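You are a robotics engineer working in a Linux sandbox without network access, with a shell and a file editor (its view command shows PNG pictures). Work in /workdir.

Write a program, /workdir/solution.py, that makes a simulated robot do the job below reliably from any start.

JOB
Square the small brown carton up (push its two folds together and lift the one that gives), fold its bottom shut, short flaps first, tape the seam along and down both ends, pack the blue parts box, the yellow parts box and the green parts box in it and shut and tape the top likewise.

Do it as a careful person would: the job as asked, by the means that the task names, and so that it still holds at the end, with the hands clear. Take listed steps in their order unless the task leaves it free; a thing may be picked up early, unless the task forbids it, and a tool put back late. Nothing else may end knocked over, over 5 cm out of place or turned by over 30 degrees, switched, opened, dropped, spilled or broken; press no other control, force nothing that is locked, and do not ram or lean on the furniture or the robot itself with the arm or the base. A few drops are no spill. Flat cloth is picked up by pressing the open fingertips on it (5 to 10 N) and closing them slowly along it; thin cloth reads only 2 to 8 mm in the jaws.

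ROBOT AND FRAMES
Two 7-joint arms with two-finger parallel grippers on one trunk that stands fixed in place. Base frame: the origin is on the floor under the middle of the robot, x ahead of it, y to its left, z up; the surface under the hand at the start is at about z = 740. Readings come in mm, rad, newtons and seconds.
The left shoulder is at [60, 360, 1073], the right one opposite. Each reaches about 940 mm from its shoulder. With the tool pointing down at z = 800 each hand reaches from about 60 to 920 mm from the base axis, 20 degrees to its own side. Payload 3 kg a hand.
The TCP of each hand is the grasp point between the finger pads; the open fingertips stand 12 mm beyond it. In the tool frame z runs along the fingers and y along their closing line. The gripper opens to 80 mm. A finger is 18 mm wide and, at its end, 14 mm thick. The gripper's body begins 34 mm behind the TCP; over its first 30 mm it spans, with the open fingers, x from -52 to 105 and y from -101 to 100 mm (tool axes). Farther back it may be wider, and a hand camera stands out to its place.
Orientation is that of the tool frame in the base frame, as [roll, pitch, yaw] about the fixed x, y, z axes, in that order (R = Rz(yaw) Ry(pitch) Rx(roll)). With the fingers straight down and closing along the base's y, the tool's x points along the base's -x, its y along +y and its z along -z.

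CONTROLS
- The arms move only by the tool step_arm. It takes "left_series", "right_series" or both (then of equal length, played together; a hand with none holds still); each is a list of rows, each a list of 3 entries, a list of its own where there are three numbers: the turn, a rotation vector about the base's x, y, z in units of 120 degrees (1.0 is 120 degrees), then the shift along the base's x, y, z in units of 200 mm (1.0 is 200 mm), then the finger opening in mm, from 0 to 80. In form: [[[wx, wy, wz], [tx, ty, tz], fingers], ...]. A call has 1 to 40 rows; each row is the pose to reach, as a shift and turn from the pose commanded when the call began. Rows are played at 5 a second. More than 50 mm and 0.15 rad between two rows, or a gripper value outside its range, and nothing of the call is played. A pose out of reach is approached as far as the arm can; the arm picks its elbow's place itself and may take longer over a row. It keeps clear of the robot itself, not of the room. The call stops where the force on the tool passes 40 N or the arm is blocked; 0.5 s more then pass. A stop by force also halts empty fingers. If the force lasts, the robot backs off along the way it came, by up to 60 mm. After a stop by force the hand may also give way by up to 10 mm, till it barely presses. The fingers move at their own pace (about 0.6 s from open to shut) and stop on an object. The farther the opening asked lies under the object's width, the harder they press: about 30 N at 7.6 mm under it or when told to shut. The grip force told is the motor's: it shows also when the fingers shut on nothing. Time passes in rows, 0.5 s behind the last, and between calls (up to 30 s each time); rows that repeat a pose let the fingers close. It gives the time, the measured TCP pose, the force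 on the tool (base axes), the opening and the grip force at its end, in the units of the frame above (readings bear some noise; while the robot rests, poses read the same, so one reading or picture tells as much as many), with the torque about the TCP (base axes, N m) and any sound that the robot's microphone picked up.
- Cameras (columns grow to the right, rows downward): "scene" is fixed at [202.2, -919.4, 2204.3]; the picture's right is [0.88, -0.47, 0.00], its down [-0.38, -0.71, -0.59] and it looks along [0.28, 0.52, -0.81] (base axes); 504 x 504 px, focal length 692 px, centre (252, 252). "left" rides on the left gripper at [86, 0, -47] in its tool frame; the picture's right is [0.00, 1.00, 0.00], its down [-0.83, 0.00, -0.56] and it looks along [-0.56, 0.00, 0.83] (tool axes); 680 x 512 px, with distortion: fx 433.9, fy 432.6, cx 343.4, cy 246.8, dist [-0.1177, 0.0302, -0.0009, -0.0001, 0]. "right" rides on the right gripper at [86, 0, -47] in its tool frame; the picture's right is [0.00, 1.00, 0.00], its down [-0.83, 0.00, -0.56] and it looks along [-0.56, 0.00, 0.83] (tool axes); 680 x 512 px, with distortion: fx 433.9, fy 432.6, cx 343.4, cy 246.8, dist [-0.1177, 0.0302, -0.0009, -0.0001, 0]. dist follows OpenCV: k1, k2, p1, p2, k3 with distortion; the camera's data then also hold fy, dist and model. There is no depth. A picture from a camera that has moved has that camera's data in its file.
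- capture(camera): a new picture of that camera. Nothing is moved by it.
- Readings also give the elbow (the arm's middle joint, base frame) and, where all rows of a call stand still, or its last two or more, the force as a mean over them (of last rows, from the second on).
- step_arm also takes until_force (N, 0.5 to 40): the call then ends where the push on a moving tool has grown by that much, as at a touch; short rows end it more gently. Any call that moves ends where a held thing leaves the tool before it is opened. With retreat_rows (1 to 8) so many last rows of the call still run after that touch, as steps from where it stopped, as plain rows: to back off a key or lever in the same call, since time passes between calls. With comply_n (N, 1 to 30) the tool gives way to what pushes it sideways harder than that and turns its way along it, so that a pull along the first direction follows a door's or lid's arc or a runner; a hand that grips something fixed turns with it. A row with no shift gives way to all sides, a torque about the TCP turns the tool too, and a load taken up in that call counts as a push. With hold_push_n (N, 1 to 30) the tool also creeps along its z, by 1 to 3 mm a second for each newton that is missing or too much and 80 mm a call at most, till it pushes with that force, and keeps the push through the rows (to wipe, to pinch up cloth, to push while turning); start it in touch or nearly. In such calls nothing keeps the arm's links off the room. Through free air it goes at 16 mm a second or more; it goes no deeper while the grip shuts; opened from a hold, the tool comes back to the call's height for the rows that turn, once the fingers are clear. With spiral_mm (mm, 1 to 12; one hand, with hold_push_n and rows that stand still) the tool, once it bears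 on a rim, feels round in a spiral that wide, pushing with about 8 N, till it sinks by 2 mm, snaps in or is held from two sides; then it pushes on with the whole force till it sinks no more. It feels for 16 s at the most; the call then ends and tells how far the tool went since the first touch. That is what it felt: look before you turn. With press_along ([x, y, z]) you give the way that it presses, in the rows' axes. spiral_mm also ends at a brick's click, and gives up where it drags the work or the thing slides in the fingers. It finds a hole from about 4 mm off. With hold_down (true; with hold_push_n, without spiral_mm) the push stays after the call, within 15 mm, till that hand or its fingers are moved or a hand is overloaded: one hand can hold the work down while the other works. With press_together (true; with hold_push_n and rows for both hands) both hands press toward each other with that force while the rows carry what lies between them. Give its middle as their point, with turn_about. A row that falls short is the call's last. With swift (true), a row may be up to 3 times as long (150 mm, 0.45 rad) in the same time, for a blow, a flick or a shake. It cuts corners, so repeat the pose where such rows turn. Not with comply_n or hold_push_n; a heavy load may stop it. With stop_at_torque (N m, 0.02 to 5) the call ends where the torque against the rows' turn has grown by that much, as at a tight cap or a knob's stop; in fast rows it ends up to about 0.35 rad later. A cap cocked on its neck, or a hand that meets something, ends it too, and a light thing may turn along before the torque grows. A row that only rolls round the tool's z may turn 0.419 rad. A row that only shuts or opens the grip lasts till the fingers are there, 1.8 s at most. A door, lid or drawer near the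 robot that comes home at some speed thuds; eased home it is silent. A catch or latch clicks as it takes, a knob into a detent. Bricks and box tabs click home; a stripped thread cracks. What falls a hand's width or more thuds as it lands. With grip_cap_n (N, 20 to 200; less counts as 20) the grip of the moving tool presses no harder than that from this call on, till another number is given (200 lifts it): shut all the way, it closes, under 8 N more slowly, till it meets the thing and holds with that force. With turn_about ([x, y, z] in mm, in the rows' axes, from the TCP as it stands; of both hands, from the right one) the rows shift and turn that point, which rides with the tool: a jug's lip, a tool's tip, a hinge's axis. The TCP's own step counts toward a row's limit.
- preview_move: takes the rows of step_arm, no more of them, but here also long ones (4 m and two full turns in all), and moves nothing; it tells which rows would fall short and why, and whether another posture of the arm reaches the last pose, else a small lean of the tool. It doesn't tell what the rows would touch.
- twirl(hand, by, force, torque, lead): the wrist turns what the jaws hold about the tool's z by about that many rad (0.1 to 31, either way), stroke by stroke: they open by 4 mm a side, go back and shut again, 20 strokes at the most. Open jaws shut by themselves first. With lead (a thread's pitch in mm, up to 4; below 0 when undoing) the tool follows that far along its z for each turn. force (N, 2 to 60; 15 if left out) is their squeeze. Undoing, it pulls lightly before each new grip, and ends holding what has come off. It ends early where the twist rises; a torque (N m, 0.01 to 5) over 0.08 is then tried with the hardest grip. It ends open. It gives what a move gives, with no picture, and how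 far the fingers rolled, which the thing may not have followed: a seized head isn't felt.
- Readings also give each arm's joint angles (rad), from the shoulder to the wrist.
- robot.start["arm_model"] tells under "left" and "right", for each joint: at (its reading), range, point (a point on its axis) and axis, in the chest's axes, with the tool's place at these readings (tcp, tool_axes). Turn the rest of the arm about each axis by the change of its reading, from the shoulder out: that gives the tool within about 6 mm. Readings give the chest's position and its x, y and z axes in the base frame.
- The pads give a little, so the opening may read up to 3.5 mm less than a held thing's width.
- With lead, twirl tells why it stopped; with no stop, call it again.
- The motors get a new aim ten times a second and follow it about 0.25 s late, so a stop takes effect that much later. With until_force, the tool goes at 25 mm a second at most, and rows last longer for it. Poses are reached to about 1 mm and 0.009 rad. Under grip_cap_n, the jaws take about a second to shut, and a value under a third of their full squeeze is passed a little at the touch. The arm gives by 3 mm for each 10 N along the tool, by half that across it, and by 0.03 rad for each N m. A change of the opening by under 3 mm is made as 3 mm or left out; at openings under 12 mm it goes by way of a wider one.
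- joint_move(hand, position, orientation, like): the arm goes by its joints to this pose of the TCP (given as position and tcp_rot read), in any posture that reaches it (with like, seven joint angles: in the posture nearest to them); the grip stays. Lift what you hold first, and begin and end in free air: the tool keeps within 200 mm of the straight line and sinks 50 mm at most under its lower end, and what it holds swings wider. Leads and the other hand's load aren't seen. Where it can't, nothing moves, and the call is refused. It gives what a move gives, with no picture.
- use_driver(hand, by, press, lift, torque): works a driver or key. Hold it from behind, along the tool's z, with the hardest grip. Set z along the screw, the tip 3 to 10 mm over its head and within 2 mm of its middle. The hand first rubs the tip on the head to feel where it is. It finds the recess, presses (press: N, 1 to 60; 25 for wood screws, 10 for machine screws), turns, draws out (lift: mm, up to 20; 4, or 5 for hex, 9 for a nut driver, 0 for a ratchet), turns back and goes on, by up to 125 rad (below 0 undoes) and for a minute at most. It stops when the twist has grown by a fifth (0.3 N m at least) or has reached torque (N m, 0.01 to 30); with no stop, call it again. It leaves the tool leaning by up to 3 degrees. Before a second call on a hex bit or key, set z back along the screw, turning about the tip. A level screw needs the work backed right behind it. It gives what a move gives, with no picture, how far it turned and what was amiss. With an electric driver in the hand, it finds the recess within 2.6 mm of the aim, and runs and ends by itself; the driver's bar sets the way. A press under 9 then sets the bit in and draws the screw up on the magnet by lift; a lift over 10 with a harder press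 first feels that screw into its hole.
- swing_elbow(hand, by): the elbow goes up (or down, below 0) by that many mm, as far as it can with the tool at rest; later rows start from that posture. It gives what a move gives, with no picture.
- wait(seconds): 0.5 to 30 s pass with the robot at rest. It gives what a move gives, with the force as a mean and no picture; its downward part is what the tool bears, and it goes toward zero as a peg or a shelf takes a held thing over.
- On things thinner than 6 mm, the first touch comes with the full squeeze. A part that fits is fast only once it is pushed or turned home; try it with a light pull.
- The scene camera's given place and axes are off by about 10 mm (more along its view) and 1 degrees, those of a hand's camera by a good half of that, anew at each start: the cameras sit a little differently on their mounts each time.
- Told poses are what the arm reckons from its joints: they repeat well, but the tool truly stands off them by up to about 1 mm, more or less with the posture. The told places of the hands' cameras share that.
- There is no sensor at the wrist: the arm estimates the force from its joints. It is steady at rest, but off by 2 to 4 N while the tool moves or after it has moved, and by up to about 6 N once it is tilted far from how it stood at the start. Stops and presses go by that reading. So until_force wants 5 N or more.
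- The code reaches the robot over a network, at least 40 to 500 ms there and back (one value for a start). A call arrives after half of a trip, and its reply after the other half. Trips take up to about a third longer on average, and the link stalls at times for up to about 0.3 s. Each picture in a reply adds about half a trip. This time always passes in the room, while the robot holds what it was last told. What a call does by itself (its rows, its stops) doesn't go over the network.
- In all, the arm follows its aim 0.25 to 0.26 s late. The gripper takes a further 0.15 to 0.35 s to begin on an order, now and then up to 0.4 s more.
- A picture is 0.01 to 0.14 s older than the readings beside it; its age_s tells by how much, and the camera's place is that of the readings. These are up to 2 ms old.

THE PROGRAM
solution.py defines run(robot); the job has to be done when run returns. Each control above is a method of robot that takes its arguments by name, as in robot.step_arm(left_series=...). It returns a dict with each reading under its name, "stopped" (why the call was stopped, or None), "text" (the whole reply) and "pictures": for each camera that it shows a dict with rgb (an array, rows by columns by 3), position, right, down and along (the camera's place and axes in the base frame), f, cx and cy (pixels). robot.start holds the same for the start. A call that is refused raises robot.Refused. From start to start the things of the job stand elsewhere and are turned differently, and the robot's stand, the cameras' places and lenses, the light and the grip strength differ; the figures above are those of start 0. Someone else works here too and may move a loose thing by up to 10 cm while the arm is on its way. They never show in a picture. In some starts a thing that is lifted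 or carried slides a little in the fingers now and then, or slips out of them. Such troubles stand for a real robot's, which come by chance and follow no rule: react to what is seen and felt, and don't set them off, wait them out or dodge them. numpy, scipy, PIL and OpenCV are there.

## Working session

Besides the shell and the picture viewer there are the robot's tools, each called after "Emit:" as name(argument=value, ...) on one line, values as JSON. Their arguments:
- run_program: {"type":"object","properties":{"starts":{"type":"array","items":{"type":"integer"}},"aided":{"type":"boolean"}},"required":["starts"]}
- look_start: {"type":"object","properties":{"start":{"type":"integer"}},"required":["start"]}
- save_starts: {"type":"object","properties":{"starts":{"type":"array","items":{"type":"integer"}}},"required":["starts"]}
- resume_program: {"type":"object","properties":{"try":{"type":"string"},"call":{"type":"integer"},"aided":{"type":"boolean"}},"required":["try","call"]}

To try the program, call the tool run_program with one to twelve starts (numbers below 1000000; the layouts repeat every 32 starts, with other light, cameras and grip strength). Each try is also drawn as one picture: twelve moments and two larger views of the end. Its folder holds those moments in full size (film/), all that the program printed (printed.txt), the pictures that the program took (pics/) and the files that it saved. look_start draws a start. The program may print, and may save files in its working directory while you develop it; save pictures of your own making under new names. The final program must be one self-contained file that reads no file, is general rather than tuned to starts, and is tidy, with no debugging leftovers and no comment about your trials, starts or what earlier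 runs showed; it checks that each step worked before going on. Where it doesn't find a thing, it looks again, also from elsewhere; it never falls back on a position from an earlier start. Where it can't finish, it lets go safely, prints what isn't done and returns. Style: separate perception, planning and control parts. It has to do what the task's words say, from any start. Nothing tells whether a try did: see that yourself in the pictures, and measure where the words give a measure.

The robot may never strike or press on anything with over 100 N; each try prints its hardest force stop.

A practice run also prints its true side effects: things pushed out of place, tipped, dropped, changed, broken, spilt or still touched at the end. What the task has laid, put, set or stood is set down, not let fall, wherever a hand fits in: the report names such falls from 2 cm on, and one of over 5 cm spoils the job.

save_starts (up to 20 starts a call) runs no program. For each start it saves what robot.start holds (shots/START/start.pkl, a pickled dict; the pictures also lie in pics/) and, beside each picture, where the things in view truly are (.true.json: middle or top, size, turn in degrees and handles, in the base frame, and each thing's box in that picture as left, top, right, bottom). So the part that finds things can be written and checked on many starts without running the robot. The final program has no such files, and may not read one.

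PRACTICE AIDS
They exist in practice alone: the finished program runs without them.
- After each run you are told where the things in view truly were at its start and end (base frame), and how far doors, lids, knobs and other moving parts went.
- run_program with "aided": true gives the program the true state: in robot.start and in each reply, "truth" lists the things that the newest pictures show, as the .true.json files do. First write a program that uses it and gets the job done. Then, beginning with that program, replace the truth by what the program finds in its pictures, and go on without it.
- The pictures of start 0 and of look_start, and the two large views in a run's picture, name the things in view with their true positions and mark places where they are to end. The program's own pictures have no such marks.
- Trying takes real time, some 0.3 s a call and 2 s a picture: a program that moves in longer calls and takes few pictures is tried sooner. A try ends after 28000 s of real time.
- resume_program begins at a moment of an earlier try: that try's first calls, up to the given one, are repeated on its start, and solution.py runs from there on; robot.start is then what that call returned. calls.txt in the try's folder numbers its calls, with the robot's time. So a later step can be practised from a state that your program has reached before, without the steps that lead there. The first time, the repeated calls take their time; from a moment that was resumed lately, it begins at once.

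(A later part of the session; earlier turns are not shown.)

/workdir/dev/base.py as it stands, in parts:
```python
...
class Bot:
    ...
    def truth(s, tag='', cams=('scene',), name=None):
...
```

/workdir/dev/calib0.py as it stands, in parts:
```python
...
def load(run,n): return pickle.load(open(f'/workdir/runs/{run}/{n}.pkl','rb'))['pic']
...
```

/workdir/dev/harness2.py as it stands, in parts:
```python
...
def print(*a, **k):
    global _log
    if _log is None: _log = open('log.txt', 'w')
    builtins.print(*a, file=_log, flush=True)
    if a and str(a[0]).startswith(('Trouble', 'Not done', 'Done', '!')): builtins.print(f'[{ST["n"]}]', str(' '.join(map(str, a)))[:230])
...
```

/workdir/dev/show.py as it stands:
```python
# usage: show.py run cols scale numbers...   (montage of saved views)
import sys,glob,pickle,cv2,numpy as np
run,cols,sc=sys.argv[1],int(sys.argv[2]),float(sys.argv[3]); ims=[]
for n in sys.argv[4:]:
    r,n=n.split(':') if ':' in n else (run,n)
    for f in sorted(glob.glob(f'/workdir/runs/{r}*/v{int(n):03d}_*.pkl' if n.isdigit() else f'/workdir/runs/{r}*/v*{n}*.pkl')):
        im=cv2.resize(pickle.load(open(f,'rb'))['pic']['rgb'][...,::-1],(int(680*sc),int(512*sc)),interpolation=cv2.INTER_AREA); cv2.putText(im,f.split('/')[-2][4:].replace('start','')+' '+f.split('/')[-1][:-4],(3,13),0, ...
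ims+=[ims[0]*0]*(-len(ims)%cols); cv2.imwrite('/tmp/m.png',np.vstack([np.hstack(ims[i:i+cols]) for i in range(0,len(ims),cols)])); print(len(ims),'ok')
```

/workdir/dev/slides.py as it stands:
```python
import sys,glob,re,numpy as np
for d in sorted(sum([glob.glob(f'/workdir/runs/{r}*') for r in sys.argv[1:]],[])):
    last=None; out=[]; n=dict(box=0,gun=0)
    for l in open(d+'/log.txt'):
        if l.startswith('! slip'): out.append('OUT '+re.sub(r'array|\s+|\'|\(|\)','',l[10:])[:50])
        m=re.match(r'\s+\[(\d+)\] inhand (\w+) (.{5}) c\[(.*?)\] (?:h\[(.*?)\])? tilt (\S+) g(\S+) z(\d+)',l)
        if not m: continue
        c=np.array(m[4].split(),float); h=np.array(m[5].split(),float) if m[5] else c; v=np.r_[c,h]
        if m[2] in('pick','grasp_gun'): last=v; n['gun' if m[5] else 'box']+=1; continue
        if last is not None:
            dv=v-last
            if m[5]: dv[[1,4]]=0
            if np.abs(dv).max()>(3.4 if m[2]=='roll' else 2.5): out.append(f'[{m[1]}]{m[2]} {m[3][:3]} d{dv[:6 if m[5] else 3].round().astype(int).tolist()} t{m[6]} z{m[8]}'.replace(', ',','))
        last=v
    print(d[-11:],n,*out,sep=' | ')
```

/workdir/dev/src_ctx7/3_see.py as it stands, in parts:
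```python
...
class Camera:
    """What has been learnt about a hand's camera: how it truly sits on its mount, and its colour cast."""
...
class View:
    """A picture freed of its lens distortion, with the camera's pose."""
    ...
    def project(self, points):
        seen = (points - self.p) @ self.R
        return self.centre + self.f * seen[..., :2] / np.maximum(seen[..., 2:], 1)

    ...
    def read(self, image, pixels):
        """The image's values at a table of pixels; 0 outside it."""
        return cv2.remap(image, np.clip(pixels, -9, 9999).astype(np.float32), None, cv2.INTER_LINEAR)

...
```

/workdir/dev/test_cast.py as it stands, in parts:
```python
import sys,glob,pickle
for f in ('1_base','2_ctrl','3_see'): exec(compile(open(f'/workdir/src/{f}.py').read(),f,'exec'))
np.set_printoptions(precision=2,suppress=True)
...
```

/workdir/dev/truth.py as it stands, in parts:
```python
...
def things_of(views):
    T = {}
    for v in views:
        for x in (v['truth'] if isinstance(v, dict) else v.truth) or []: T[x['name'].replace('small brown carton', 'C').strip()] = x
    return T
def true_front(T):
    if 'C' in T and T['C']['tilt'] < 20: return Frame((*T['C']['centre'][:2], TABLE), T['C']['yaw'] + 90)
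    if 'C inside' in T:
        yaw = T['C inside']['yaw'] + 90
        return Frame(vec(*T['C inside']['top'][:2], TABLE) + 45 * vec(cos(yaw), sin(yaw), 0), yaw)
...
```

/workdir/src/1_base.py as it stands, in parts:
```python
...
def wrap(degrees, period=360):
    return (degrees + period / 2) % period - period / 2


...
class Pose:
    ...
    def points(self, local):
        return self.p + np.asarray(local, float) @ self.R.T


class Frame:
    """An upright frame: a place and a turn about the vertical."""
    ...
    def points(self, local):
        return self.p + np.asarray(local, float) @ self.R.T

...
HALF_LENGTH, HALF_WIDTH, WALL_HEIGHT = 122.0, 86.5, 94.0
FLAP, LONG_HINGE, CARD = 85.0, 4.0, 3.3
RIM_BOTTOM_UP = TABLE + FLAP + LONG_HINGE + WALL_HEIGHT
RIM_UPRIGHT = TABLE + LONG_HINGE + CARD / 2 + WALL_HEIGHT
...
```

View /tmp/m.png

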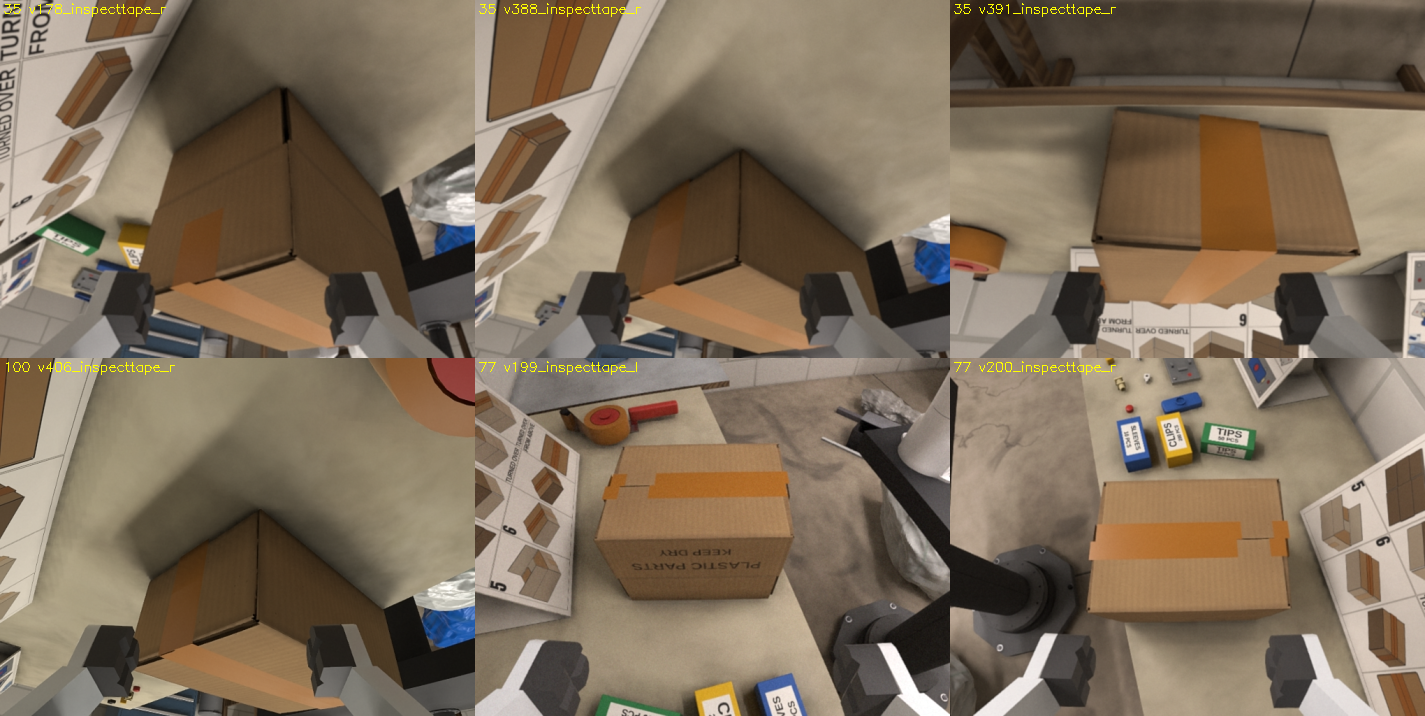

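```bash
cd /workdir; awk '/== tape_seam/{c++} c==1' runs/063_start77/log.txt | head -70 | cut -c1-220; python3 dev/slides.py 062 063 | cut -c1-600
```

```text
== tape_seam @147 t=291
  [150] tape_seam:1552 | l lag[-0.8  0.3  1. ] F[ 1.  -2.2  5.9] g80.0   
  [151] tape_seam:1553 | l lag[-0.4 -2.1 12.1] F[ 1.  -2.  30.2] g80.0   
    [153] CARTON see_carton [ 673.1 -227.2  923. ] 75.0 op87.8 [90. 90. 90. 90.] err[ 1.  -0.3  0.1  0.1] [-0. -0. -0. -0.] (8, 0.97, 1358, 0.9) 0.5s 
    [156] GUN [ 815.8 -710.6  769. ] 1.6 err [-0.2  0.4  0.6] (0.99, 555) 0.1s
    [158] GUN [ 816.5 -710.3  769. ] 1.6 err [0.6 0.7 0.6] (0.98, 366) 0.1s
    [160] inhand grasp_gun red t c[-121.    16.9   -1.1] h[-27.4  -0.2  -0.9] tilt 0 g21.9 z768
    [161] inhand slide_gun red t c[-120.9   17.    -0.2] h[-27.7   0.   -0.4] tilt 0 g21.9 z768
  [163] release_gun:1596 | r lag[ 0.1  0.8 -1.7] F[ 1.  -0.3 -0.4] g59.8   
    [164] GUN [ 753.1 -681.1  769. ] 0.6 err [0.1 0.9 0.6] (0.99, 585) 0.1s
    [166] GUN [ 754.  -680.8  769. ] 0.7 err [1.  1.2 0.7] (1.0, 411) 0.1s
    [168] GUN [ 754.9 -681.2  769. ] 0.5 err [1.9 0.8 0.5] (0.98, 217) 0.1s
    [170] inhand grasp_gun red t c[-34.9  17.3   0.5] h[59.3  0.4  0.2] tilt 0 g21.9 z769
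    [171] inhand take_gun red t c[-34.7  17.4   0.4] h[59.3 -0.4  0.5] tilt 1 g21.9 z999
    [172] inhand lay_tape red t c[-34.1  17.2   1.1] h[59.3 -0.4  0.4] tilt 90 g21.9 z1041
    HELD laytape red t c[-35.1  17.2   1.1] h[59.3 -0.4  0.4] tilt 90 g21.9
  [174] roll:1636 | r lag[-1.1 -1.8  1.4] F[-0.  -6.8 -1.8] g21.9   j4=1.41
    [174] inhand roll red t c[-35.2  17.2   0.5] h[59.  -0.4  0.1] tilt 90 g21.9 z1042
  [175] roll:1636 | r lag[-1.  -1.6  1. ] F[-0.3 -7.6 -2.5] g22.1 rip  j4=1.48
    [175] inhand roll red t c[-34.   17.9   0.5] h[58.5 -0.3  0.4] tilt 90 g22.1 z1098
  [176] roll:1636 | r lag[-0.5  0.1  0.9] F[ 0.8 -1.4  0.8] g21.9 rip, rip  j4=1.42
    [176] inhand roll red t c[-35.   17.3   0.9] h[59.1  0.2  0.5] tilt 90 g21.9 z1117
  [177] roll:1636 | r lag[-0.1  0.5  1. ] F[ 1.1 -3.5  6.2] g21.9 snap, rip  j4=1.92
    [177] inhand roll red t c[-35.   17.8   1.2] h[58.  -0.6  0.4] tilt 90 g21.9 z1117
    HELD laytape red t c[-35.   17.8   1.2] h[58.  -0.6  0.4] tilt 90 g21.9
  [180] lay_tape:1647 | l lag[ 0.6 -0.6 -1.6] F[ 1.7 -2.1  4.9] g80.0   
  [182] lay_tape:1649 | l lag[ 1.3 -2.5 11.4] F[ 0.5  1.3 27.4] g80.0   
  [183] roll:1636 | r lag[-0.3  0.7  0.8] F[ 0.8 -1.9  2.9] g21.9 rip, rip, rip  j4=2.34
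    [183] inhand roll red t c[-34.8  17.    0.9] h[58.2  0.5  0.8] tilt 90 g21.9 z1117
  [184] roll:1636 | r lag[ 0.3  2.5 -0.1] F[0.2 5.5 1.3] g21.9 rip  j4=2.93
    [184] inhand roll red t c[-34.8  16.9   0.3] h[58.6  0.7  0.4] tilt 90 g21.9 z1016
  [185] roll:1636 | r lag[ 0.1  3.  -0.1] F[0.7 7.1 1.1] g21.9 rip  j4=2.87
    [185] inhand roll red t c[-34.3  16.9   0.8] h[58.8  0.3 -0.1] tilt 90 g21.9 z966
  [186] roll:1636 | r lag[-0.3  0.3  0.7] F[ 0.6  0.7 -1.4] g21.9   j4=2.81
    [186] inhand roll red t c[-35.4  17.2   0.8] h[58.6  0.7  0.3] tilt 90 g21.9 z1063
  [187] lay_tape:1654 | r lag[-0.4  0.2  0.3] F[ 1.2  0.7 -2.9] g21.9 snap  
    [187] inhand lay_tape red t c[-34.4  17.1   1.1] h[58.7  0.6  0.4] tilt 0 g21.9 z1000
    HELD laytape red t c[-34.4  17.1   0.1] h[58.7  0.6  0.4] tilt 0 g21.9
    [190] inhand put_gun red t c[-35.1  17.6   2.4] h[59.  -0.1 -1. ] tilt 2 g21.9 z784
  [191] put_gun:1621 | r lag[-0.7 -0.6  2.1] F[ 1.  -0.6  1.6] g21.9   
    [191] inhand put_gun red t c[-34.9  17.1   1.9] h[59.3  0.4 -1.4] tilt 0 g21.9 z770
  [192] release_gun:1595 | r lag[-1.1 -0.7  1.9] F[1.5 0.2 0.5] g59.8   
    [194] GUN [ 751.8 -682.4  769. ] 1.1 err [-0.2 -0.3  0.1] (1.0, 412) 0.1s
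    [200] CARTON inspect_tape [ 676.7 -228.2  923. ] 76.1 op87.4 [90. 90. 90. 90.] err[ 0.3 -0.1 -0.  -0.3] [-0. -0. -0. -0.] (8, 1.0, 1624, 0.81) 0.7s 
    [200] TAPE 0.83 [51, 0, -1, -1, -2, 9, 54, 52, 52, 54, 51, 52, 55, 53, 51, 52, 53, 52, 51, 51, 53, 53, 53] [42, -1, 0, -1, -1, 5, 48, 48, 47, 49, 48, 47, 46, 44, 42, 39, 36, 33, 27, 23, 17, 11, 7]
    [203] TAPE 1.00 [20, 18, 19, 20, 20, 19, 19, 21, 22]
    [206] TAPE 1.00 [54, 54, 53, 52, 52, 52, 50, 50, 47]
== turn_over @207 t=437
    [211] STAYS turn_over True (0.99, 644) off [ 0.3 -0.1]
  [212] turn_over:1690 | l lag[-0.8 -0.1 -0.1] F[-0.7  2.1  6. ] g80.0 | r lag[-0.9 -0.2 -1.9] F[ 0.5 -0.4  4. ] g0.0   
  [213] turn_over:1691 | l lag[ 9.7 -2.5  0. ] F[14.1  3.4  5.9] g80.0 | r lag[-9.5 -1.6  0. ] F[-15.5  -1.5   1.6] g0.0   
  [214] turn_over:1696 | l lag[ 9.9 -2.1 -0.7] F[15.3  5.1  6.5] g80.0 | r lag[-9.5 -2.8 -0.1] F[-14.6  -2.7   1. ] g0.0   
  [215] turn_over:1699 | l lag[10.  -2.  -1.7] F[15.8  4.8  6.6] g80.0 | r lag[-9.4 -2.9 -0.3] F[-14.8  -2.6   2.2] g0.0   
  [216] turn_over:1702 | l lag[ 9.8 -2.3 -1.1] F[14.8  3.2  4.2] g80.0 | r lag[-9.7 -1.9 -0.4] F[-15.6  -0.8   3.2] g0.0   
  [217] turn_over:1704 | l lag[ 9.8 -2.6  1.1] F[15.9  4.5  7.9] g80.0 | r lag[-9.6 -2.   1.9] F[-13.5  -1.3   8. ] g0.0   
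    [221] CARTON see_carton [ 671.5 -210.6  839.6] 79.9 op92.1 [ 1.  0.  0. -0.] err[-0.  -0.5  0.3 -0.2] [-0.  0. -0. -0.] (8, 0.98, 2275, 0.86) 0.7s 
== pack @224 t=478
    [226] BOX blue [633.1  66.2 740. ] 89 40 err [ 1.1 -0.8  0.4]  (1.0, 367, 0.97) 0.1s 
    [228] BOX blue [632.5  67.2 740. ] 89 40 err [0.5 0.2 0.4]  (1.0, 306, 0.96) 0.1s 
    [230] inhand pick blue  c[ 6.9 -0.1 13.1]  tilt 0 g50.6 z773
    [231] inhand pack blue  c[ 7.3 -0.  12.8]  tilt 14 g50.6 z1025
    HELD pack blue  c[ 6.6  0.3 12.7]  tilt 14 g50.6
    [234] CARTON see_carton [ 672.1 -210.   839.6] 79.7 op92.2 [-1. -0.  1. -0.] err[ 0.7 -1.   0.2 -0.1] [-2. -0.  0. -0.] (8, 0.97, 1190, 0.86) 0.6s 
    [235] inhand pack blue  c[ 7.6  0.2 13.4]  tilt 14 g50.6 z985
    [236] inhand pack blue  c[ 7.3  0.4 13.1]  tilt 14 g50.6 z796
    [237] inhand pack blue  c[ 7.4  0.3 13.3]  tilt 14 g50.6 z782
    [246] CARTON see_carton [ 671.4 -210.6  839.6] 80.0 op92.1 [ 0. -0.  0. -0.] err[-0.5 -0.5  0.4 -0.2] [-1. -0. -0. -0.] (8, 0.98, 1907, 0.87) 0.7s 
== pack @246 t=525
    [249] BOX yellow [716.8  54.4 740. ] 90 40 err [ 0.8  0.4 -0.2]  (1.0, 381, 0.98) 0.1s 
    [251] BOX yellow [716.9  54.9 740. ] 90 40 err [ 0.9  0.9 -0.4]  (1.0, 316, 0.96) 0.1s 
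062_start35 | {'box': 0, 'gun': 0}
062_start66 | {'box': 0, 'gun': 0}
062_start69 | {'box': 0, 'gun': 0}
062_start72 | {'box': 0, 'gun': 0}
062_start77 | {'box': 0, 'gun': 0}
062_start80 | {'box': 0, 'gun': 0}
63_start100 | {'box': 6, 'gun': 5} | OUT [[621.,171.,922.]][pack,1811] | [375]lay_tape red d[0,0,4,0,0,-3] t93 z957 | [390]lay_tape red d[1,0,2,0,0,-3] t7 z1000 | [394]put_gun red d[0,0,-4,0,0,5] t0 z769
063_start35 | {'box': 5, 'gun': 7}
063_start75 | {'box': 7, 'gun': 2} | OUT [[715.,-6.,833.]][lift_box,1782,arrange,1730] | OUT [[706.,-4.,834.]][lift_box,1782,arrange,1730]
063_start77 | {'box': 6, 'gun': 4} | OUT [[675.,6.,994.]][pack,1811]thud
063_start85 | {'box': 4, 'gun': 2}
063_start90 | {'box': 6, 'gun': 2}
063_start94 | {'box': 7, 'gun': 3} | OUT [[713.,58.,949.]][pack,1811] | [379]take_gun red d[1,0,4,0,0,-6] t6 z1000 | [395]lay_tape red d[0,0,4,0,0,-4] t10 z1000 | [398]put_gun red d[0,0,-3,0,0,3] t5 z785 | [399]put_gun red d[0,0,-4,0,0,5] t0 z769 | [472]put_gun red d[0,0,4,0,0,-4] t5 z783 | [473]put_gun red d[0,0,-4,0,0,5] t0 z769
063_start95 | {'box': 5, 'gun': 2}
```

```bash
cd /workdir; python3 - <<'E'
import pickle,glob
x=pickle.load(open(glob.glob('runs/063_start77/v199*')[0],'rb'))
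for t in x['truth']: print({k:v for k,v in t.items() if k not in('box',)})
E
ls runs/063_start77/*laytape*; cat runs/063_start77/printed.txt | head -40
```

```text
{'name': 'small brown carton', 'centre': [652.0, -312.0, 876.0], 'size': [240.0, 101.0, 4.0], 'yaw': -14.0, 'tilt': 90, 'foot_top_z': [826.0, 927.0]}
{'name': 'blue parts box', 'centre': [632.0, 67.0, 760.0], 'size': [110.0, 52.0, 40.0], 'yaw': -91.0, 'tilt': 0, 'foot_top_z': [740.0, 780.0]}
{'name': 'small brown carton inside', 'top': [673.0, -228.0, 921.0], 'size': [228.0, 158.0], 'yaw': -14.0}
{'name': 'yellow parts box', 'centre': [716.0, 54.0, 760.0], 'size': [110.0, 52.0, 40.0], 'yaw': 90.0, 'tilt': 0, 'foot_top_z': [740.0, 780.0]}
{'name': 'green parts box', 'centre': [826.0, 21.0, 760.0], 'size': [110.0, 52.0, 40.0], 'yaw': -26.0, 'tilt': 0, 'foot_top_z': [740.0, 780.0]}
{'name': 'small brown carton front bottom flap', 'centre': [663.0, -270.0, 927.0], 'handles': [[633.0, -227.0, 927.0]], 'moves': 'turns', 'axis': [-0.97, 0.24, 0.0], 'pivot': [652.0, -312.0, 927.0], 'now': 90.2, 'shut_open': [90.0, 0.0]}
{'name': 'small brown carton left bottom flap', 'centre': [600.0, -211.0, 923.0], 'handles': [[641.0, -195.0, 923.0]], 'moves': 'turns', 'axis': [0.28, 0.96, 0.0], 'pivot': [558.0, -199.0, 923.0], 'now': 90.0, 'shut_open': [90.0, 0.0]}
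{'name': 'small brown carton right bottom flap', 'centre': [753.0, -246.0, 923.0], 'handles': [[712.0, -263.0, 923.0]], 'moves': 'turns', 'axis': [-0.28, -0.96, 0.0], 'pivot': [795.0, -258.0, 923.0], 'now': 90.0, 'shut_open': [90.0, 0.0]}
{'name': 'small brown carton back bottom flap', 'centre': [690.0, -187.0, 927.0], 'handles': [[720.0, -230.0, 927.0]], 'moves': 'turns', 'axis': [0.97, -0.24, 0.0], 'pivot': [701.0, -145.0, 927.0], 'now': 90.3, 'shut_open': [90.0, 0.0]}
{'name': 'small brown carton back wall', 'centre': [701.0, -145.0, 876.0], 'moves': 'turns', 'axis': [0.0, 0.0, 1.0], 'pivot': [817.0, -176.0, 876.0], 'now': 92.3, 'shut_open': [90.0, 0.0]}
{'name': 'small brown carton left wall', 'centre': [558.0, -199.0, 876.0], 'moves': 'turns', 'axis': [0.0, 0.0, 1.0], 'pivot': [584.0, -118.0, 876.0], 'now': 87.7, 'shut_open': [90.0, 0.0]}
{'name': 'small brown carton right wall', 'centre': [795.0, -258.0, 876.0], 'moves': 'turns', 'axis': [0.0, 0.0, 1.0], 'pivot': [769.0, -339.0, 876.0], 'now': 87.7, 'shut_open': [90.0, 0.0]}
{'name': 'blue upper shell', 'centre': [760.0, 160.0, 750.0], 'size': [92.0, 38.0, 20.0], 'yaw': 5.0, 'tilt': 0, 'foot_top_z': [740.0, 760.0]}
{'name': 'small brown carton back top flap', 'centre': [700.0, -146.0, 783.0], 'handles': [[700.0, -146.0, 748.0]], 'moves': 'turns', 'axis': [-0.97, 0.24, 0.0], 'pivot': [701.0, -145.0, 826.0], 'now': 0.6, 'shut_open': [90.0, 0.0]}
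{'name': 'small brown carton front top flap', 'centre': [653.0, -311.0, 783.0], 'handles': [[653.0, -311.0, 748.0]], 'moves': 'turns', 'axis': [0.97, -0.24, 0.0], 'pivot': [652.0, -312.0, 826.0], 'now': 1.0, 'shut_open': [90.0, 0.0]}
{'name': 'small brown carton left top flap', 'centre': [558.0, -199.0, 787.0], 'handles': [[558.0, -199.0, 752.0]], 'moves': 'turns', 'axis': [-0.28, -0.96, 0.0], 'pivot': [558.0, -199.0, 830.0], 'now': 0.0, 'shut_open': [90.0, 0.0]}
runs/063_start77/v173_laytape_r.pkl
runs/063_start77/v178_laytape_l.pkl
runs/063_start77/v179_laytape_r.pkl
runs/063_start77/v188_laytape_r.pkl
runs/063_start77/v396_laytape_r.pkl
runs/063_start77/v401_laytape_l.pkl
runs/063_start77/v402_laytape_r.pkl
runs/063_start77/v411_laytape_r.pkl
[288] ! slip at [array([675.,   6., 994.])] [('pack', 1811)] thud
[288] ! thud in [('pack', 1811)]
[288] Trouble in pack: a move was halted (stopped in row 9 (right hand): the held thing left the tool; the commanded pose is now the measured one).
[443] Done.
```

```bash
cd /workdir; ls runs/063_start94/*laytape*; python3 dev/show.py 063_start77 3 0.7 173 188 178 063_start94:381 063_start94:396 063_start94:386; awk '/== tape_seam/{c++} c==2' runs/063_start94/log.txt | sed -n 5,45p | cut -c1-200
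```

```text
runs/063_start94/v153_laytape_r.pkl
runs/063_start94/v158_laytape_l.pkl
runs/063_start94/v159_laytape_r.pkl
runs/063_start94/v168_laytape_r.pkl
runs/063_start94/v381_laytape_r.pkl
runs/063_start94/v386_laytape_l.pkl
runs/063_start94/v387_laytape_r.pkl
runs/063_start94/v396_laytape_r.pkl
runs/063_start94/v455_laytape_r.pkl
runs/063_start94/v460_laytape_l.pkl
runs/063_start94/v461_laytape_r.pkl
runs/063_start94/v470_laytape_r.pkl
6 ok
    [376] GUN [ 690.9 -651.9  769. ] 4.5 err [ 0.9 -1.   0.5] (1.0, 322) 0.1s
    [378] inhand grasp_gun red t c[-39.6  17.8  -0.2] h[54.1  0.5  0. ] tilt 0 g22.0 z769
    [379] inhand take_gun red t c[-38.8  17.9   3.5] h[54.4  0.6 -5.7] tilt 6 g22.0 z1000
    [380] inhand lay_tape red t c[-38.6  16.9   3.6] h[54.7  0.1 -5.1] tilt 95 g22.0 z957
    HELD laytape red t c[-38.6  16.9   3.6] h[54.7  0.1 -5.1] tilt 95 g22.0
  [382] roll:1636 | r lag[-0.6 -1.8  1.5] F[-3.6 -2.6 -3.3] g22.0   j4=1.30
    [382] inhand roll red t c[-38.8  17.    3.6] h[54.3 -0.8 -5.5] tilt 95 g22.0 z959
  [383] roll:1636 | r lag[-1.2 -1.5  0.8] F[-3.7 -3.8 -2.5] g23.1 rip  j4=1.41
    [383] inhand roll red t c[-38.5  20.3   3.7] h[53.3 -3.5 -5.7] tilt 95 g23.1 z1014
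  [384] roll:1636 | r lag[0.6 0.3 6.2] F[-3.9  0.1  9. ] g22.0   j4=1.36
    [384] inhand roll red t c[-40.  17.   3.] h[52.1 -0.3 -6.1] tilt 96 g22.0 z1039
  [385] roll:1636 | r lag[ 0.9 -0.2  6.1] F[-4.1 -0.6 12.2] g22.0 snap  j4=1.88
    [385] inhand roll red t c[-40.8  17.6   3.9] h[52.2  0.2 -6.1] tilt 96 g22.0 z1039
    HELD laytape red t c[-40.8  17.6   3.9] h[52.2  0.2 -6.1] tilt 96 g22.0
  [390] lay_tape:1649 | l lag[ 0.7 -1.7 11. ] F[-1.5  0.4 26.6] g80.1   
  [391] roll:1636 | r lag[0.8 1.4 1.4] F[-1.7  2.9  0.9] g22.0   j4=2.31
    [391] inhand roll red t c[-40.8  17.1   3.4] h[52.9 -0.1 -5.2] tilt 96 g22.0 z1034
  [392] roll:1636 | r lag[ 0.6  3.2 -0.1] F[-3.8  6.4 -3.6] g22.4   j4=2.82
    [392] inhand roll red t c[-40.6  15.7   3.1] h[52.3  1.5 -5.4] tilt 92 g22.4 z933
  [393] roll:1636 | r lag[ 0.4  2.9 -0.2] F[-4.5  8.4 -0.4] g23.4   j4=2.73
    [393] inhand roll red t c[-41.1  14.    3.4] h[53.8  4.  -5.2] tilt 93 g23.4 z883
  [394] roll:1636 | r lag[-0.1  0.5  0.4] F[-3.1  1.7 -2.4] g23.1   j4=2.74
    [394] inhand roll red t c[-41.   14.3   3. ] h[53.   3.7 -4.8] tilt 95 g23.1 z980
    [395] inhand lay_tape red t c[-40.5  18.1   6.7] h[52.6  0.1 -8.7] tilt 10 g22.0 z1000
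    HELD laytape red t c[-39.5  18.1   6.7] h[52.6  1.1 -8.7] tilt 10 g22.0
    [398] inhand put_gun red t c[-40.3  18.3   3.9] h[53.   0.8 -5.7] tilt 5 g22.0 z785
    [399] inhand put_gun red t c[-40.6  17.8  -0.2] h[52.9  0.7 -0.6] tilt 0 g22.0 z769
    [402] GUN [ 687.9 -650.4  769. ] 4.5 err [-1.  -0.3  0.5] (1.0, 420) 0.1s
    [408] CARTON inspect_tape [ 668.8 -216.4  839.6] 80.2 op89.6 [90. 90. 90. 90.] err[-0.5  0.6 -0.1 -1.2] [37.  2. 37.  2.] (8, 0.88, 1648, 0.67) (35, 0.87, 1641, 0.66) (70, 0.87, 1641, 0.66) (70, 0
    [408] TAPE 0.00 [-4, -4, -2, -3, -3, -4, -1, 0, 0, -4, -10, -11, -17, -15, -19, 0, -2, -3, -2, -1, 0, 0, 0] [0, -1, -1, 0, -1, -1, -1, -2, -4, -1, -27, -18, -23, -2, -32, -2, -2, 0, -1, -1, -1, -1
    [411] TAPE 0.00 [0, 0, -1, -2, 0, 0, -1, -1]
    [414] TAPE 0.00 [-1, -1, -1, -1, 0, 0, 0, -1, -1]
Trouble in tape_seam: the tape does not reach all the way.
== look_round @417 t=998
    [435] CARTON look_round [ 669.6 -216.8  839.6] 80.2 op90.9 [53. 84. 66. 81.] err[-0.8 -0.2 -0.1  0.1] [ 0. -4. 14. -7.] (8, 0.98, 4049, 0.86) 1.2s 
    [435] GUN [ 687.3 -650.4  769. ] 4.1 err [-1.6 -0.2  0.1] (0.98, 1518) 0.3s
```

View /tmp/m.png

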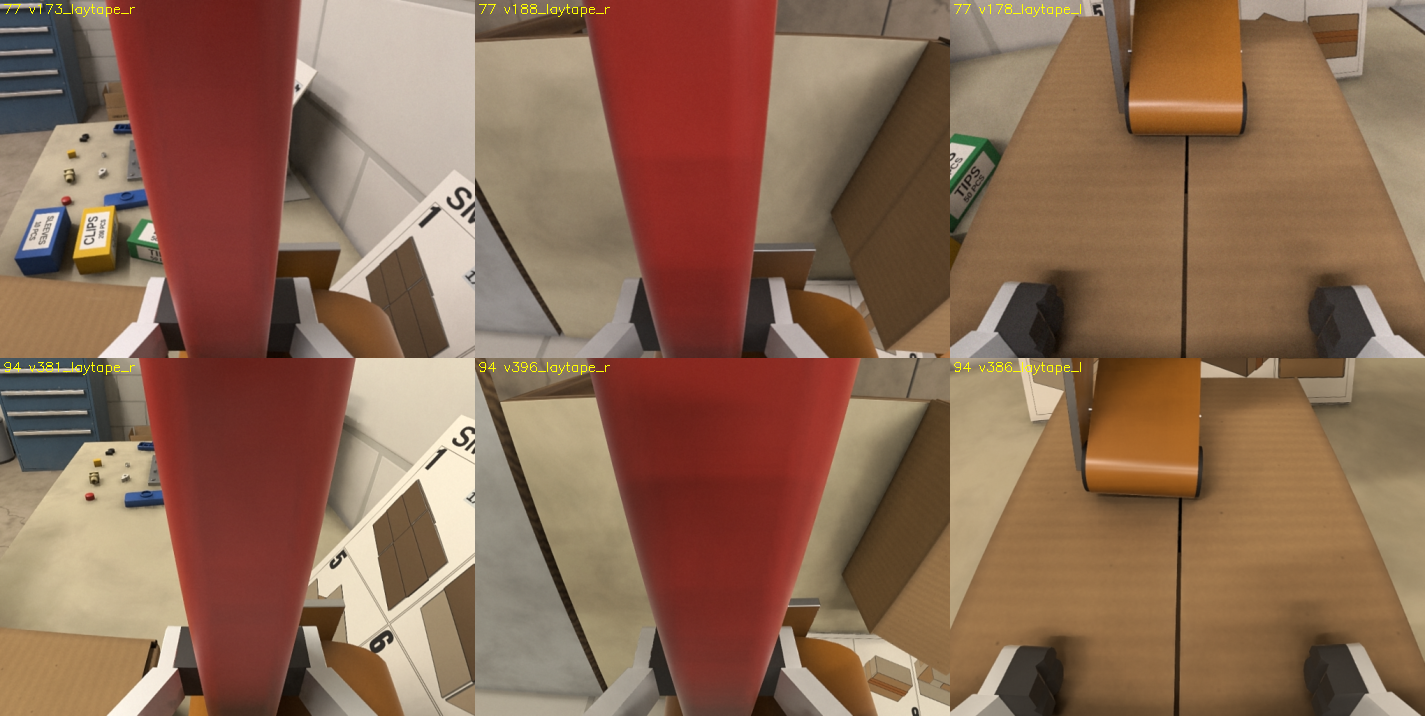

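```bash
cd /workdir; python3 - <<'E'
import glob,re,numpy as np
for d in sorted(glob.glob('runs/06[123]*')):
    L=open(d+'/log.txt').read().split('\n'); rows=[]; held=None; rim=None
    for l in L:
        m=re.match(r'\s+HELD laytape red t c\[(.*?)\] h\[(.*?)\] tilt (\d+)',l)
        if m and not rows and int(m[3])>60: held=np.array(m[1].split(),float),np.array(m[2].split(),float)
        m=re.match(r'\s+\[(\d+)\] CARTON see_carton \[(.*?)\].*err\[(.*?)\]',l)
        if m: rim=float(m[2].split()[2]); err=np.array(m[3].split(),float)
        m=re.match(r'\s+\[(\d+)\] roll:\d+ \| r lag\[(.*?)\] F\[(.*?)\] g(\S+) (.*?)j4',l)
        if m:
            rows.append((np.array(m[2].split(),float),np.array(m[3].split(),float),float(m[4]),m[5].replace('rip','r').replace('snap','S').replace(', ','').strip()))
            if len(rows)==8:
                ax=[1,1,2,2,2,1,1,1]
                print(d[-7:].replace('tart','').replace('art',''),'B' if rim>900 else 'T',f'x{(held[0][0]+held[1][0])/2-7.6:+.1f} ey{err[1]:+.1f}|',' '.join(f'{r[0][a]:+.1f}/{r[1][a]:+.0f}{r[3]}' for r,a in zip(rows,ax)), f'g{max(r[2] for r in rows)}'); rows=[]
E
```

```text
s41 B x+1.5 ey+0.8| -0.7/-3 -0.9/-3rr +5.8/+6r +5.4/+8rrr +1.3/+1rrr +2.0/+7r +2.5/+7r +0.6/+2S g23.8
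s41 T x+1.8 ey+1.1| -1.9/-3r -1.5/-2rSrr +4.4/+4r +4.4/+6rrr +0.1/-0rrr +1.9/+7r +2.3/+7rSr -0.5/+2S g23.5
s51 B x+0.5 ey+0.3| -1.8/-8 -1.6/-7r +5.5/+7rr +5.5/+9rrr +5.3/+12rrr +2.4/+5r +2.7/+5r +0.1/-2 g23.2
s51 T x+0.6 ey+0.9| -1.8/-6r -1.7/-7rSrr +5.1/+6r +5.0/+10rrr +1.3/-0rrr +2.7/+4r +3.1/+6rSr -0.1/-1 g23.0
s57 B x-0.3 ey-0.4| -1.6/-6 -2.1/-5r +5.4/+8rr +5.2/+13rrr +5.1/+13rrr +2.9/+8r +3.3/+6rr +0.4/+1 g22.0
s66 B x-0.2 ey-1.2| -1.4/-4 -2.4/-4r +5.9/+5rr +5.9/+6rrr +5.4/+10rrr +2.3/+6r +2.6/+7r -0.1/+0 g23.6
s66 T x+0.2 ey-0.7| -1.5/-5r -1.5/-4rSrr +4.9/+4r +4.9/+5rrr +2.3/+2rrr +2.6/+6r +2.9/+7rSr +0.6/-1 g23.2
s69 B x+4.7 ey+0.0| -1.7/-5 -1.8/-7rr +2.3/-0r +2.4/+1rrr +2.1/+3rrr +1.7/+4r +1.9/+4r -0.3/-2 g23.5
s69 T x+2.4 ey+0.1| -1.9/-6r -1.6/-7rSrr +3.5/-1r +3.3/+2rrr +0.6/-6rrr +1.5/+6r +1.3/+4rSr +0.3/-2 g23.5
s80 B x+1.1 ey+0.4| -1.8/-2 -2.4/-3r +4.3/+2rr +4.2/+4rrr +2.8/+2rrr +2.6/+13r +2.3/+10rr +0.0/+2S g22.1
s80 T x+1.5 ey+0.2| -1.8/-3r -2.3/-3rSrr +4.0/+1r +3.9/+3rrr +0.4/-2rrr +2.4/+11r +3.5/+13rSr -0.3/+2 g22.7
100 B x-0.0 ey+1.5| -2.0/-9 -1.4/-6r +5.8/+6rr +5.6/+8rrr +1.8/+1rrr +3.3/+7r +3.1/+7rr +0.3/-1 g22.0
100 T x-0.3 ey+1.9| -2.2/-8r -2.2/-8rSrr +6.0/+8r +5.9/+7rrr +0.3/-2rrr +3.0/+7r +4.4/+8rSr +0.1/-2S g23.2
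100 T x-1.1 ey+1.6| -1.6/-7r -2.4/-8rSrr +6.9/+6r +7.1/+12rrr +0.3/-3rrr +3.5/+7r +4.2/+9rSr +0.5/-3 g22.8
100 T x+0.7 ey+2.2| -2.8/-7r -2.1/-8rSrr +5.7/+4r +5.8/+6rrr +0.8/-1rrr +2.6/+6r +3.6/+8rSr -0.6/-0 g22.8
100 T x-0.7 ey+2.1| -2.8/-6r -2.6/-8rSrr +6.0/+8r +6.1/+10rrr -0.2/-2rrr +3.4/+8r +2.5/+5rSr -0.2/-2S g22.8
s35 B x+1.2 ey-1.9| -1.7/-6 -2.2/-7r +3.9/+6rr +3.8/+8rrr +3.5/+11rrr +3.3/+8r +3.0/+8rr -0.3/-1 g22.0
s35 T x+2.0 ey-1.3| -1.5/-5r -2.2/-7rSrr +3.0/+8r +3.3/+9rrr +0.1/+2rrr +4.0/+7r +4.2/+8rSr -0.1/-0 g22.7
s35 T x+2.2 ey-1.0| -0.9/-6r -1.8/-9rSrr +3.6/+7r +3.3/+7rrr +1.6/+6rrr +3.5/+7r +3.9/+7rSr +0.5/-0 g22.4
s35 T x+1.3 ey-1.0| -1.3/-6r -2.0/-8rSrr +4.0/+8r +3.6/+10rrr +0.2/+4rrr +3.7/+7r +4.0/+8rSr +0.3/-2 g22.7
s35 T x+2.0 ey-0.6| -1.8/-5r -2.2/-7rSrr +3.6/+8r +3.2/+8rrr +0.3/+4rrr +3.2/+8r +3.5/+9rSr -0.4/-2 g22.7
s35 T x+2.0 ey-1.3| -1.2/-5r -2.7/-8rSrr +3.4/+7r +3.5/+8rrr +3.2/+9rrr +3.5/+8r +3.6/+10rSr -0.1/+0 g22.4
s75 B x-3.0 ey+1.2| -1.1/-6 -1.7/-5r +8.1/+12rr +7.9/+16rrr -1.4/-1rrr +2.5/+8r +2.6/+9r +0.2/+1 g23.2
s75 T x-1.4 ey+0.6| -1.9/-6r -1.7/-4rSrr +6.6/+9r +6.4/+11rrr -0.4/-1rrr +2.8/+8r +2.6/+9rSr +0.0/+0 g23.0
s77 B x+4.5 ey-0.3| -1.8/-7 -1.6/-8r +0.9/+1rr +1.0/+6Sr +0.8/+3rrr +2.5/+6r +3.0/+7r +0.3/+1 g22.1
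s77 T x+1.9 ey-0.0| -1.6/-7r -2.4/-8rSrr +3.8/+7r +3.8/+8rrr +1.3/+4rrr +3.2/+8r +3.8/+10rSr -0.4/-1 g22.7
s85 B x+2.3 ey-0.2| -1.7/-4 -1.7/-4rr +4.8/+3r +4.7/+5rrr +4.4/+9rrr +1.8/+4r +1.5/+4r -0.3/+1 g24.0
s85 T x+1.2 ey+0.3| -1.2/-4r -0.9/-4rSrr +5.1/+4r +5.2/+5rrr +1.1/-0rrr +2.2/+4r +1.9/+4rSr -0.4/-0 g24.0
s90 B x+0.4 ey+1.3| -1.4/-7 -1.7/-7r +5.3/+4rr +5.1/+6rrr +3.2/+2rrr +2.9/+6r +3.1/+7rr +0.2/-2 g22.0
s90 T x-1.0 ey+2.3| -1.5/-8r -2.2/-7rSrr +7.0/+9r +7.0/+13rrr +0.4/-2rrr +3.8/+8r +4.0/+9rSr +0.3/-0 g23.1
s94 B x+1.3 ey-0.2| -1.8/-6 -1.3/-6r +4.8/+5rr +4.8/+6rrr +1.7/+3rrr +1.9/+6r +1.9/+7rr +0.3/+0S g23.4
s94 T x+0.5 ey+0.8| -1.8/-3 -1.5/-4r +6.2/+9 +6.1/+12S +1.4/+1 +3.2/+6 +2.9/+8 +0.5/+2 g23.4
s94 T x-0.7 ey+0.1| -2.1/-2r -1.9/-4rSrr +6.5/+8r +6.4/+11rrr +0.5/-2rrr +2.5/+6r +2.4/+7rSr -0.4/+1S g23.4
s95 B x-0.8 ey+1.2| -1.6/-3 -1.1/-5r +6.2/+6rr +6.0/+10rrr +1.5/+1rrr +3.3/+10r +3.5/+9rr +0.8/+2 g22.1
s95 T x+1.9 ey+0.7| -1.1/-4r -2.2/-4rSrr +4.2/+3r +4.1/+6rrr +0.6/-2rrr +3.9/+10r +4.9/+11rSr +0.0/+3 g22.8
```

```bash
cd /workdir; cat > dev/walls.py <<'E'
# usage: walls.py run:view ...   rectified end walls / top of the carton from saved views (uses truth)
import sys,glob,pickle
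for f in ('1_base','2_ctrl','3_see'): exec(compile(open(f'/workdir/src/{f}.py').read(),f,'exec'))
exec(open('/workdir/dev/truth.py').read())
ims=[]
for a in sys.argv[1:]:
    r,n,end=a.split(':'); end=int(end)
    x=pickle.load(open(glob.glob(f'/workdir/runs/{r}*/v{int(n):03d}_*.pkl')[0],'rb')); v=View(x['pic'],Camera(),x['way'])
    T=things_of([x]); rim=RIM_BOTTOM_UP if T['C inside']['top'][2]>900 else RIM_UPRIGHT
    c=Frame((*T['C inside']['top'][:2],rim),80+wrap(T['C inside']['yaw']+90-80,180))
    u,w=np.meshgrid(np.arange(-95,95,.5),np.arange(15,-110,-.5))
    P=c.points(np.dstack([u,np.full_like(u,end*(HALF_LENGTH+CARD/2)),w]))
    im=np.ascontiguousarray(v.read(v.rgb,v.project(P))[...,::-1]); im=np.clip(im*1.5,0,255).astype(np.uint8)
    for z in range(0,-101,-10): cv2.line(im,(0,int((15-z)*2)),(25,int((15-z)*2)),(0,255,255),1); cv2.putText(im,str(z),(28,int((15-z)*2)+4),0,.35,(0,255,255),1)
    cv2.putText(im,a,(150,12),0,.45,(0,255,255),1); ims.append(im)
cols=min(3,len(ims)); ims+=[ims[0]*0]*(-len(ims)%cols); cv2.imwrite('/tmp/m.png',np.vstack([np.hstack(ims[i:i+cols]) for i in range(0,len(ims),cols)]))
E
cat dev/truth.py | head -50; python3 dev/walls.py 063_start35:178:-1 063_start35:181:1 063_start35:391:1 063_start90:168:-1 063_start90:171:1 063_start90:391:1
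```

```text
import pickle, os, time
np.set_printoptions(precision=1, suppress=True, linewidth=170)
def things_of(views):
    T = {}
    for v in views:
        for x in (v['truth'] if isinstance(v, dict) else v.truth) or []: T[x['name'].replace('small brown carton', 'C').strip()] = x
    return T
def true_front(T):
    if 'C' in T and T['C']['tilt'] < 20: return Frame((*T['C']['centre'][:2], TABLE), T['C']['yaw'] + 90)
    if 'C inside' in T:
        yaw = T['C inside']['yaw'] + 90
        return Frame(vec(*T['C inside']['top'][:2], TABLE) + 45 * vec(cos(yaw), sin(yaw), 0), yaw)
def true_standing(T, guess):
    got = []; ax = []
    for n, x in T.items():
        if 'flap' in n and n.startswith('C '):
            long = 'front' in n or 'back' in n
            got.append((long, guess.local(x['pivot'])))
            if long: ax.append(wrap(heading(np.array(x['axis'])) - guess.yaw - 90, 180))
    if not got: return None
    yaw = np.mean(ax) if ax else 0.0
    R = turn(yaw * Z)
    c = [p - R @ (np.sign(p[0]) * HALF_WIDTH * X if long else np.sign(p[1]) * HALF_LENGTH * Y) for long, p in got]
    by = {}
    for (long, p), cc in zip(got, c): by[long, np.sign(p[0 if long else 1])] = R.T @ cc
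    both = lambda k: [by[k, s] for s in (1, -1) if (k, s) in by]
    L, S = both(True), both(False)
    m = np.mean(L, 0) if len(L) == 2 else np.mean(S, 0) if len(S) == 2 else vec((L or S)[0][0], (S or L)[0][1], 0)
    return guess.moved(R @ vec(m[0], m[1], 0), yaw)
def true_gun(T):
    if 'red tape gun' in T:
        g = T['red tape gun']; return Frame(g['handles'][0], g['yaw']).moved((57, 0, 0))
def flaps_text(T):
    ab = lambda n: ''.join(w[0] for w in n.split()[1:])
    return ' '.join(f"{ab(n)}={x['now']:.0f}" for n, x in sorted(T.items()) if 'now' in x and abs(x['now']) > 0.5 and n != 'C back wall')
def fr(f): return 'None' if f is None else f'{f.p} {f.yaw:.1f}'
```

```bash
cd /workdir; ls runs/063_start90/*inspect* runs/063_start95/*inspect* | tr '\n' ' '; python3 dev/walls.py 063_start35:178:-1 063_start35:181:1 063_start35:391:1 063_start95:177:-1 063_start95:180:1 063_start95:383:1
```

```text
runs/063_start90/v164_inspecttape_l.pkl runs/063_start90/v165_inspecttape_r.pkl runs/063_start90/v168_inspecttape_r.pkl runs/063_start90/v171_inspecttape_r.pkl runs/063_start90/v384_inspecttape_l.pkl runs/063_start90/v385_inspecttape_r.pkl runs/063_start90/v388_inspecttape_r.pkl runs/063_start90/v391_inspecttape_r.pkl runs/063_start95/v173_inspecttape_l.pkl runs/063_start95/v174_inspecttape_r.pkl runs/063_start95/v177_inspecttape_r.pkl runs/063_start95/v180_inspecttape_r.pkl runs/063_start95/v376_inspecttape_l.pkl runs/063_start95/v377_inspecttape_r.pkl runs/063_start95/v380_inspecttape_r.pkl runs/063_start95/v383_inspecttape_r.pkl 
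```

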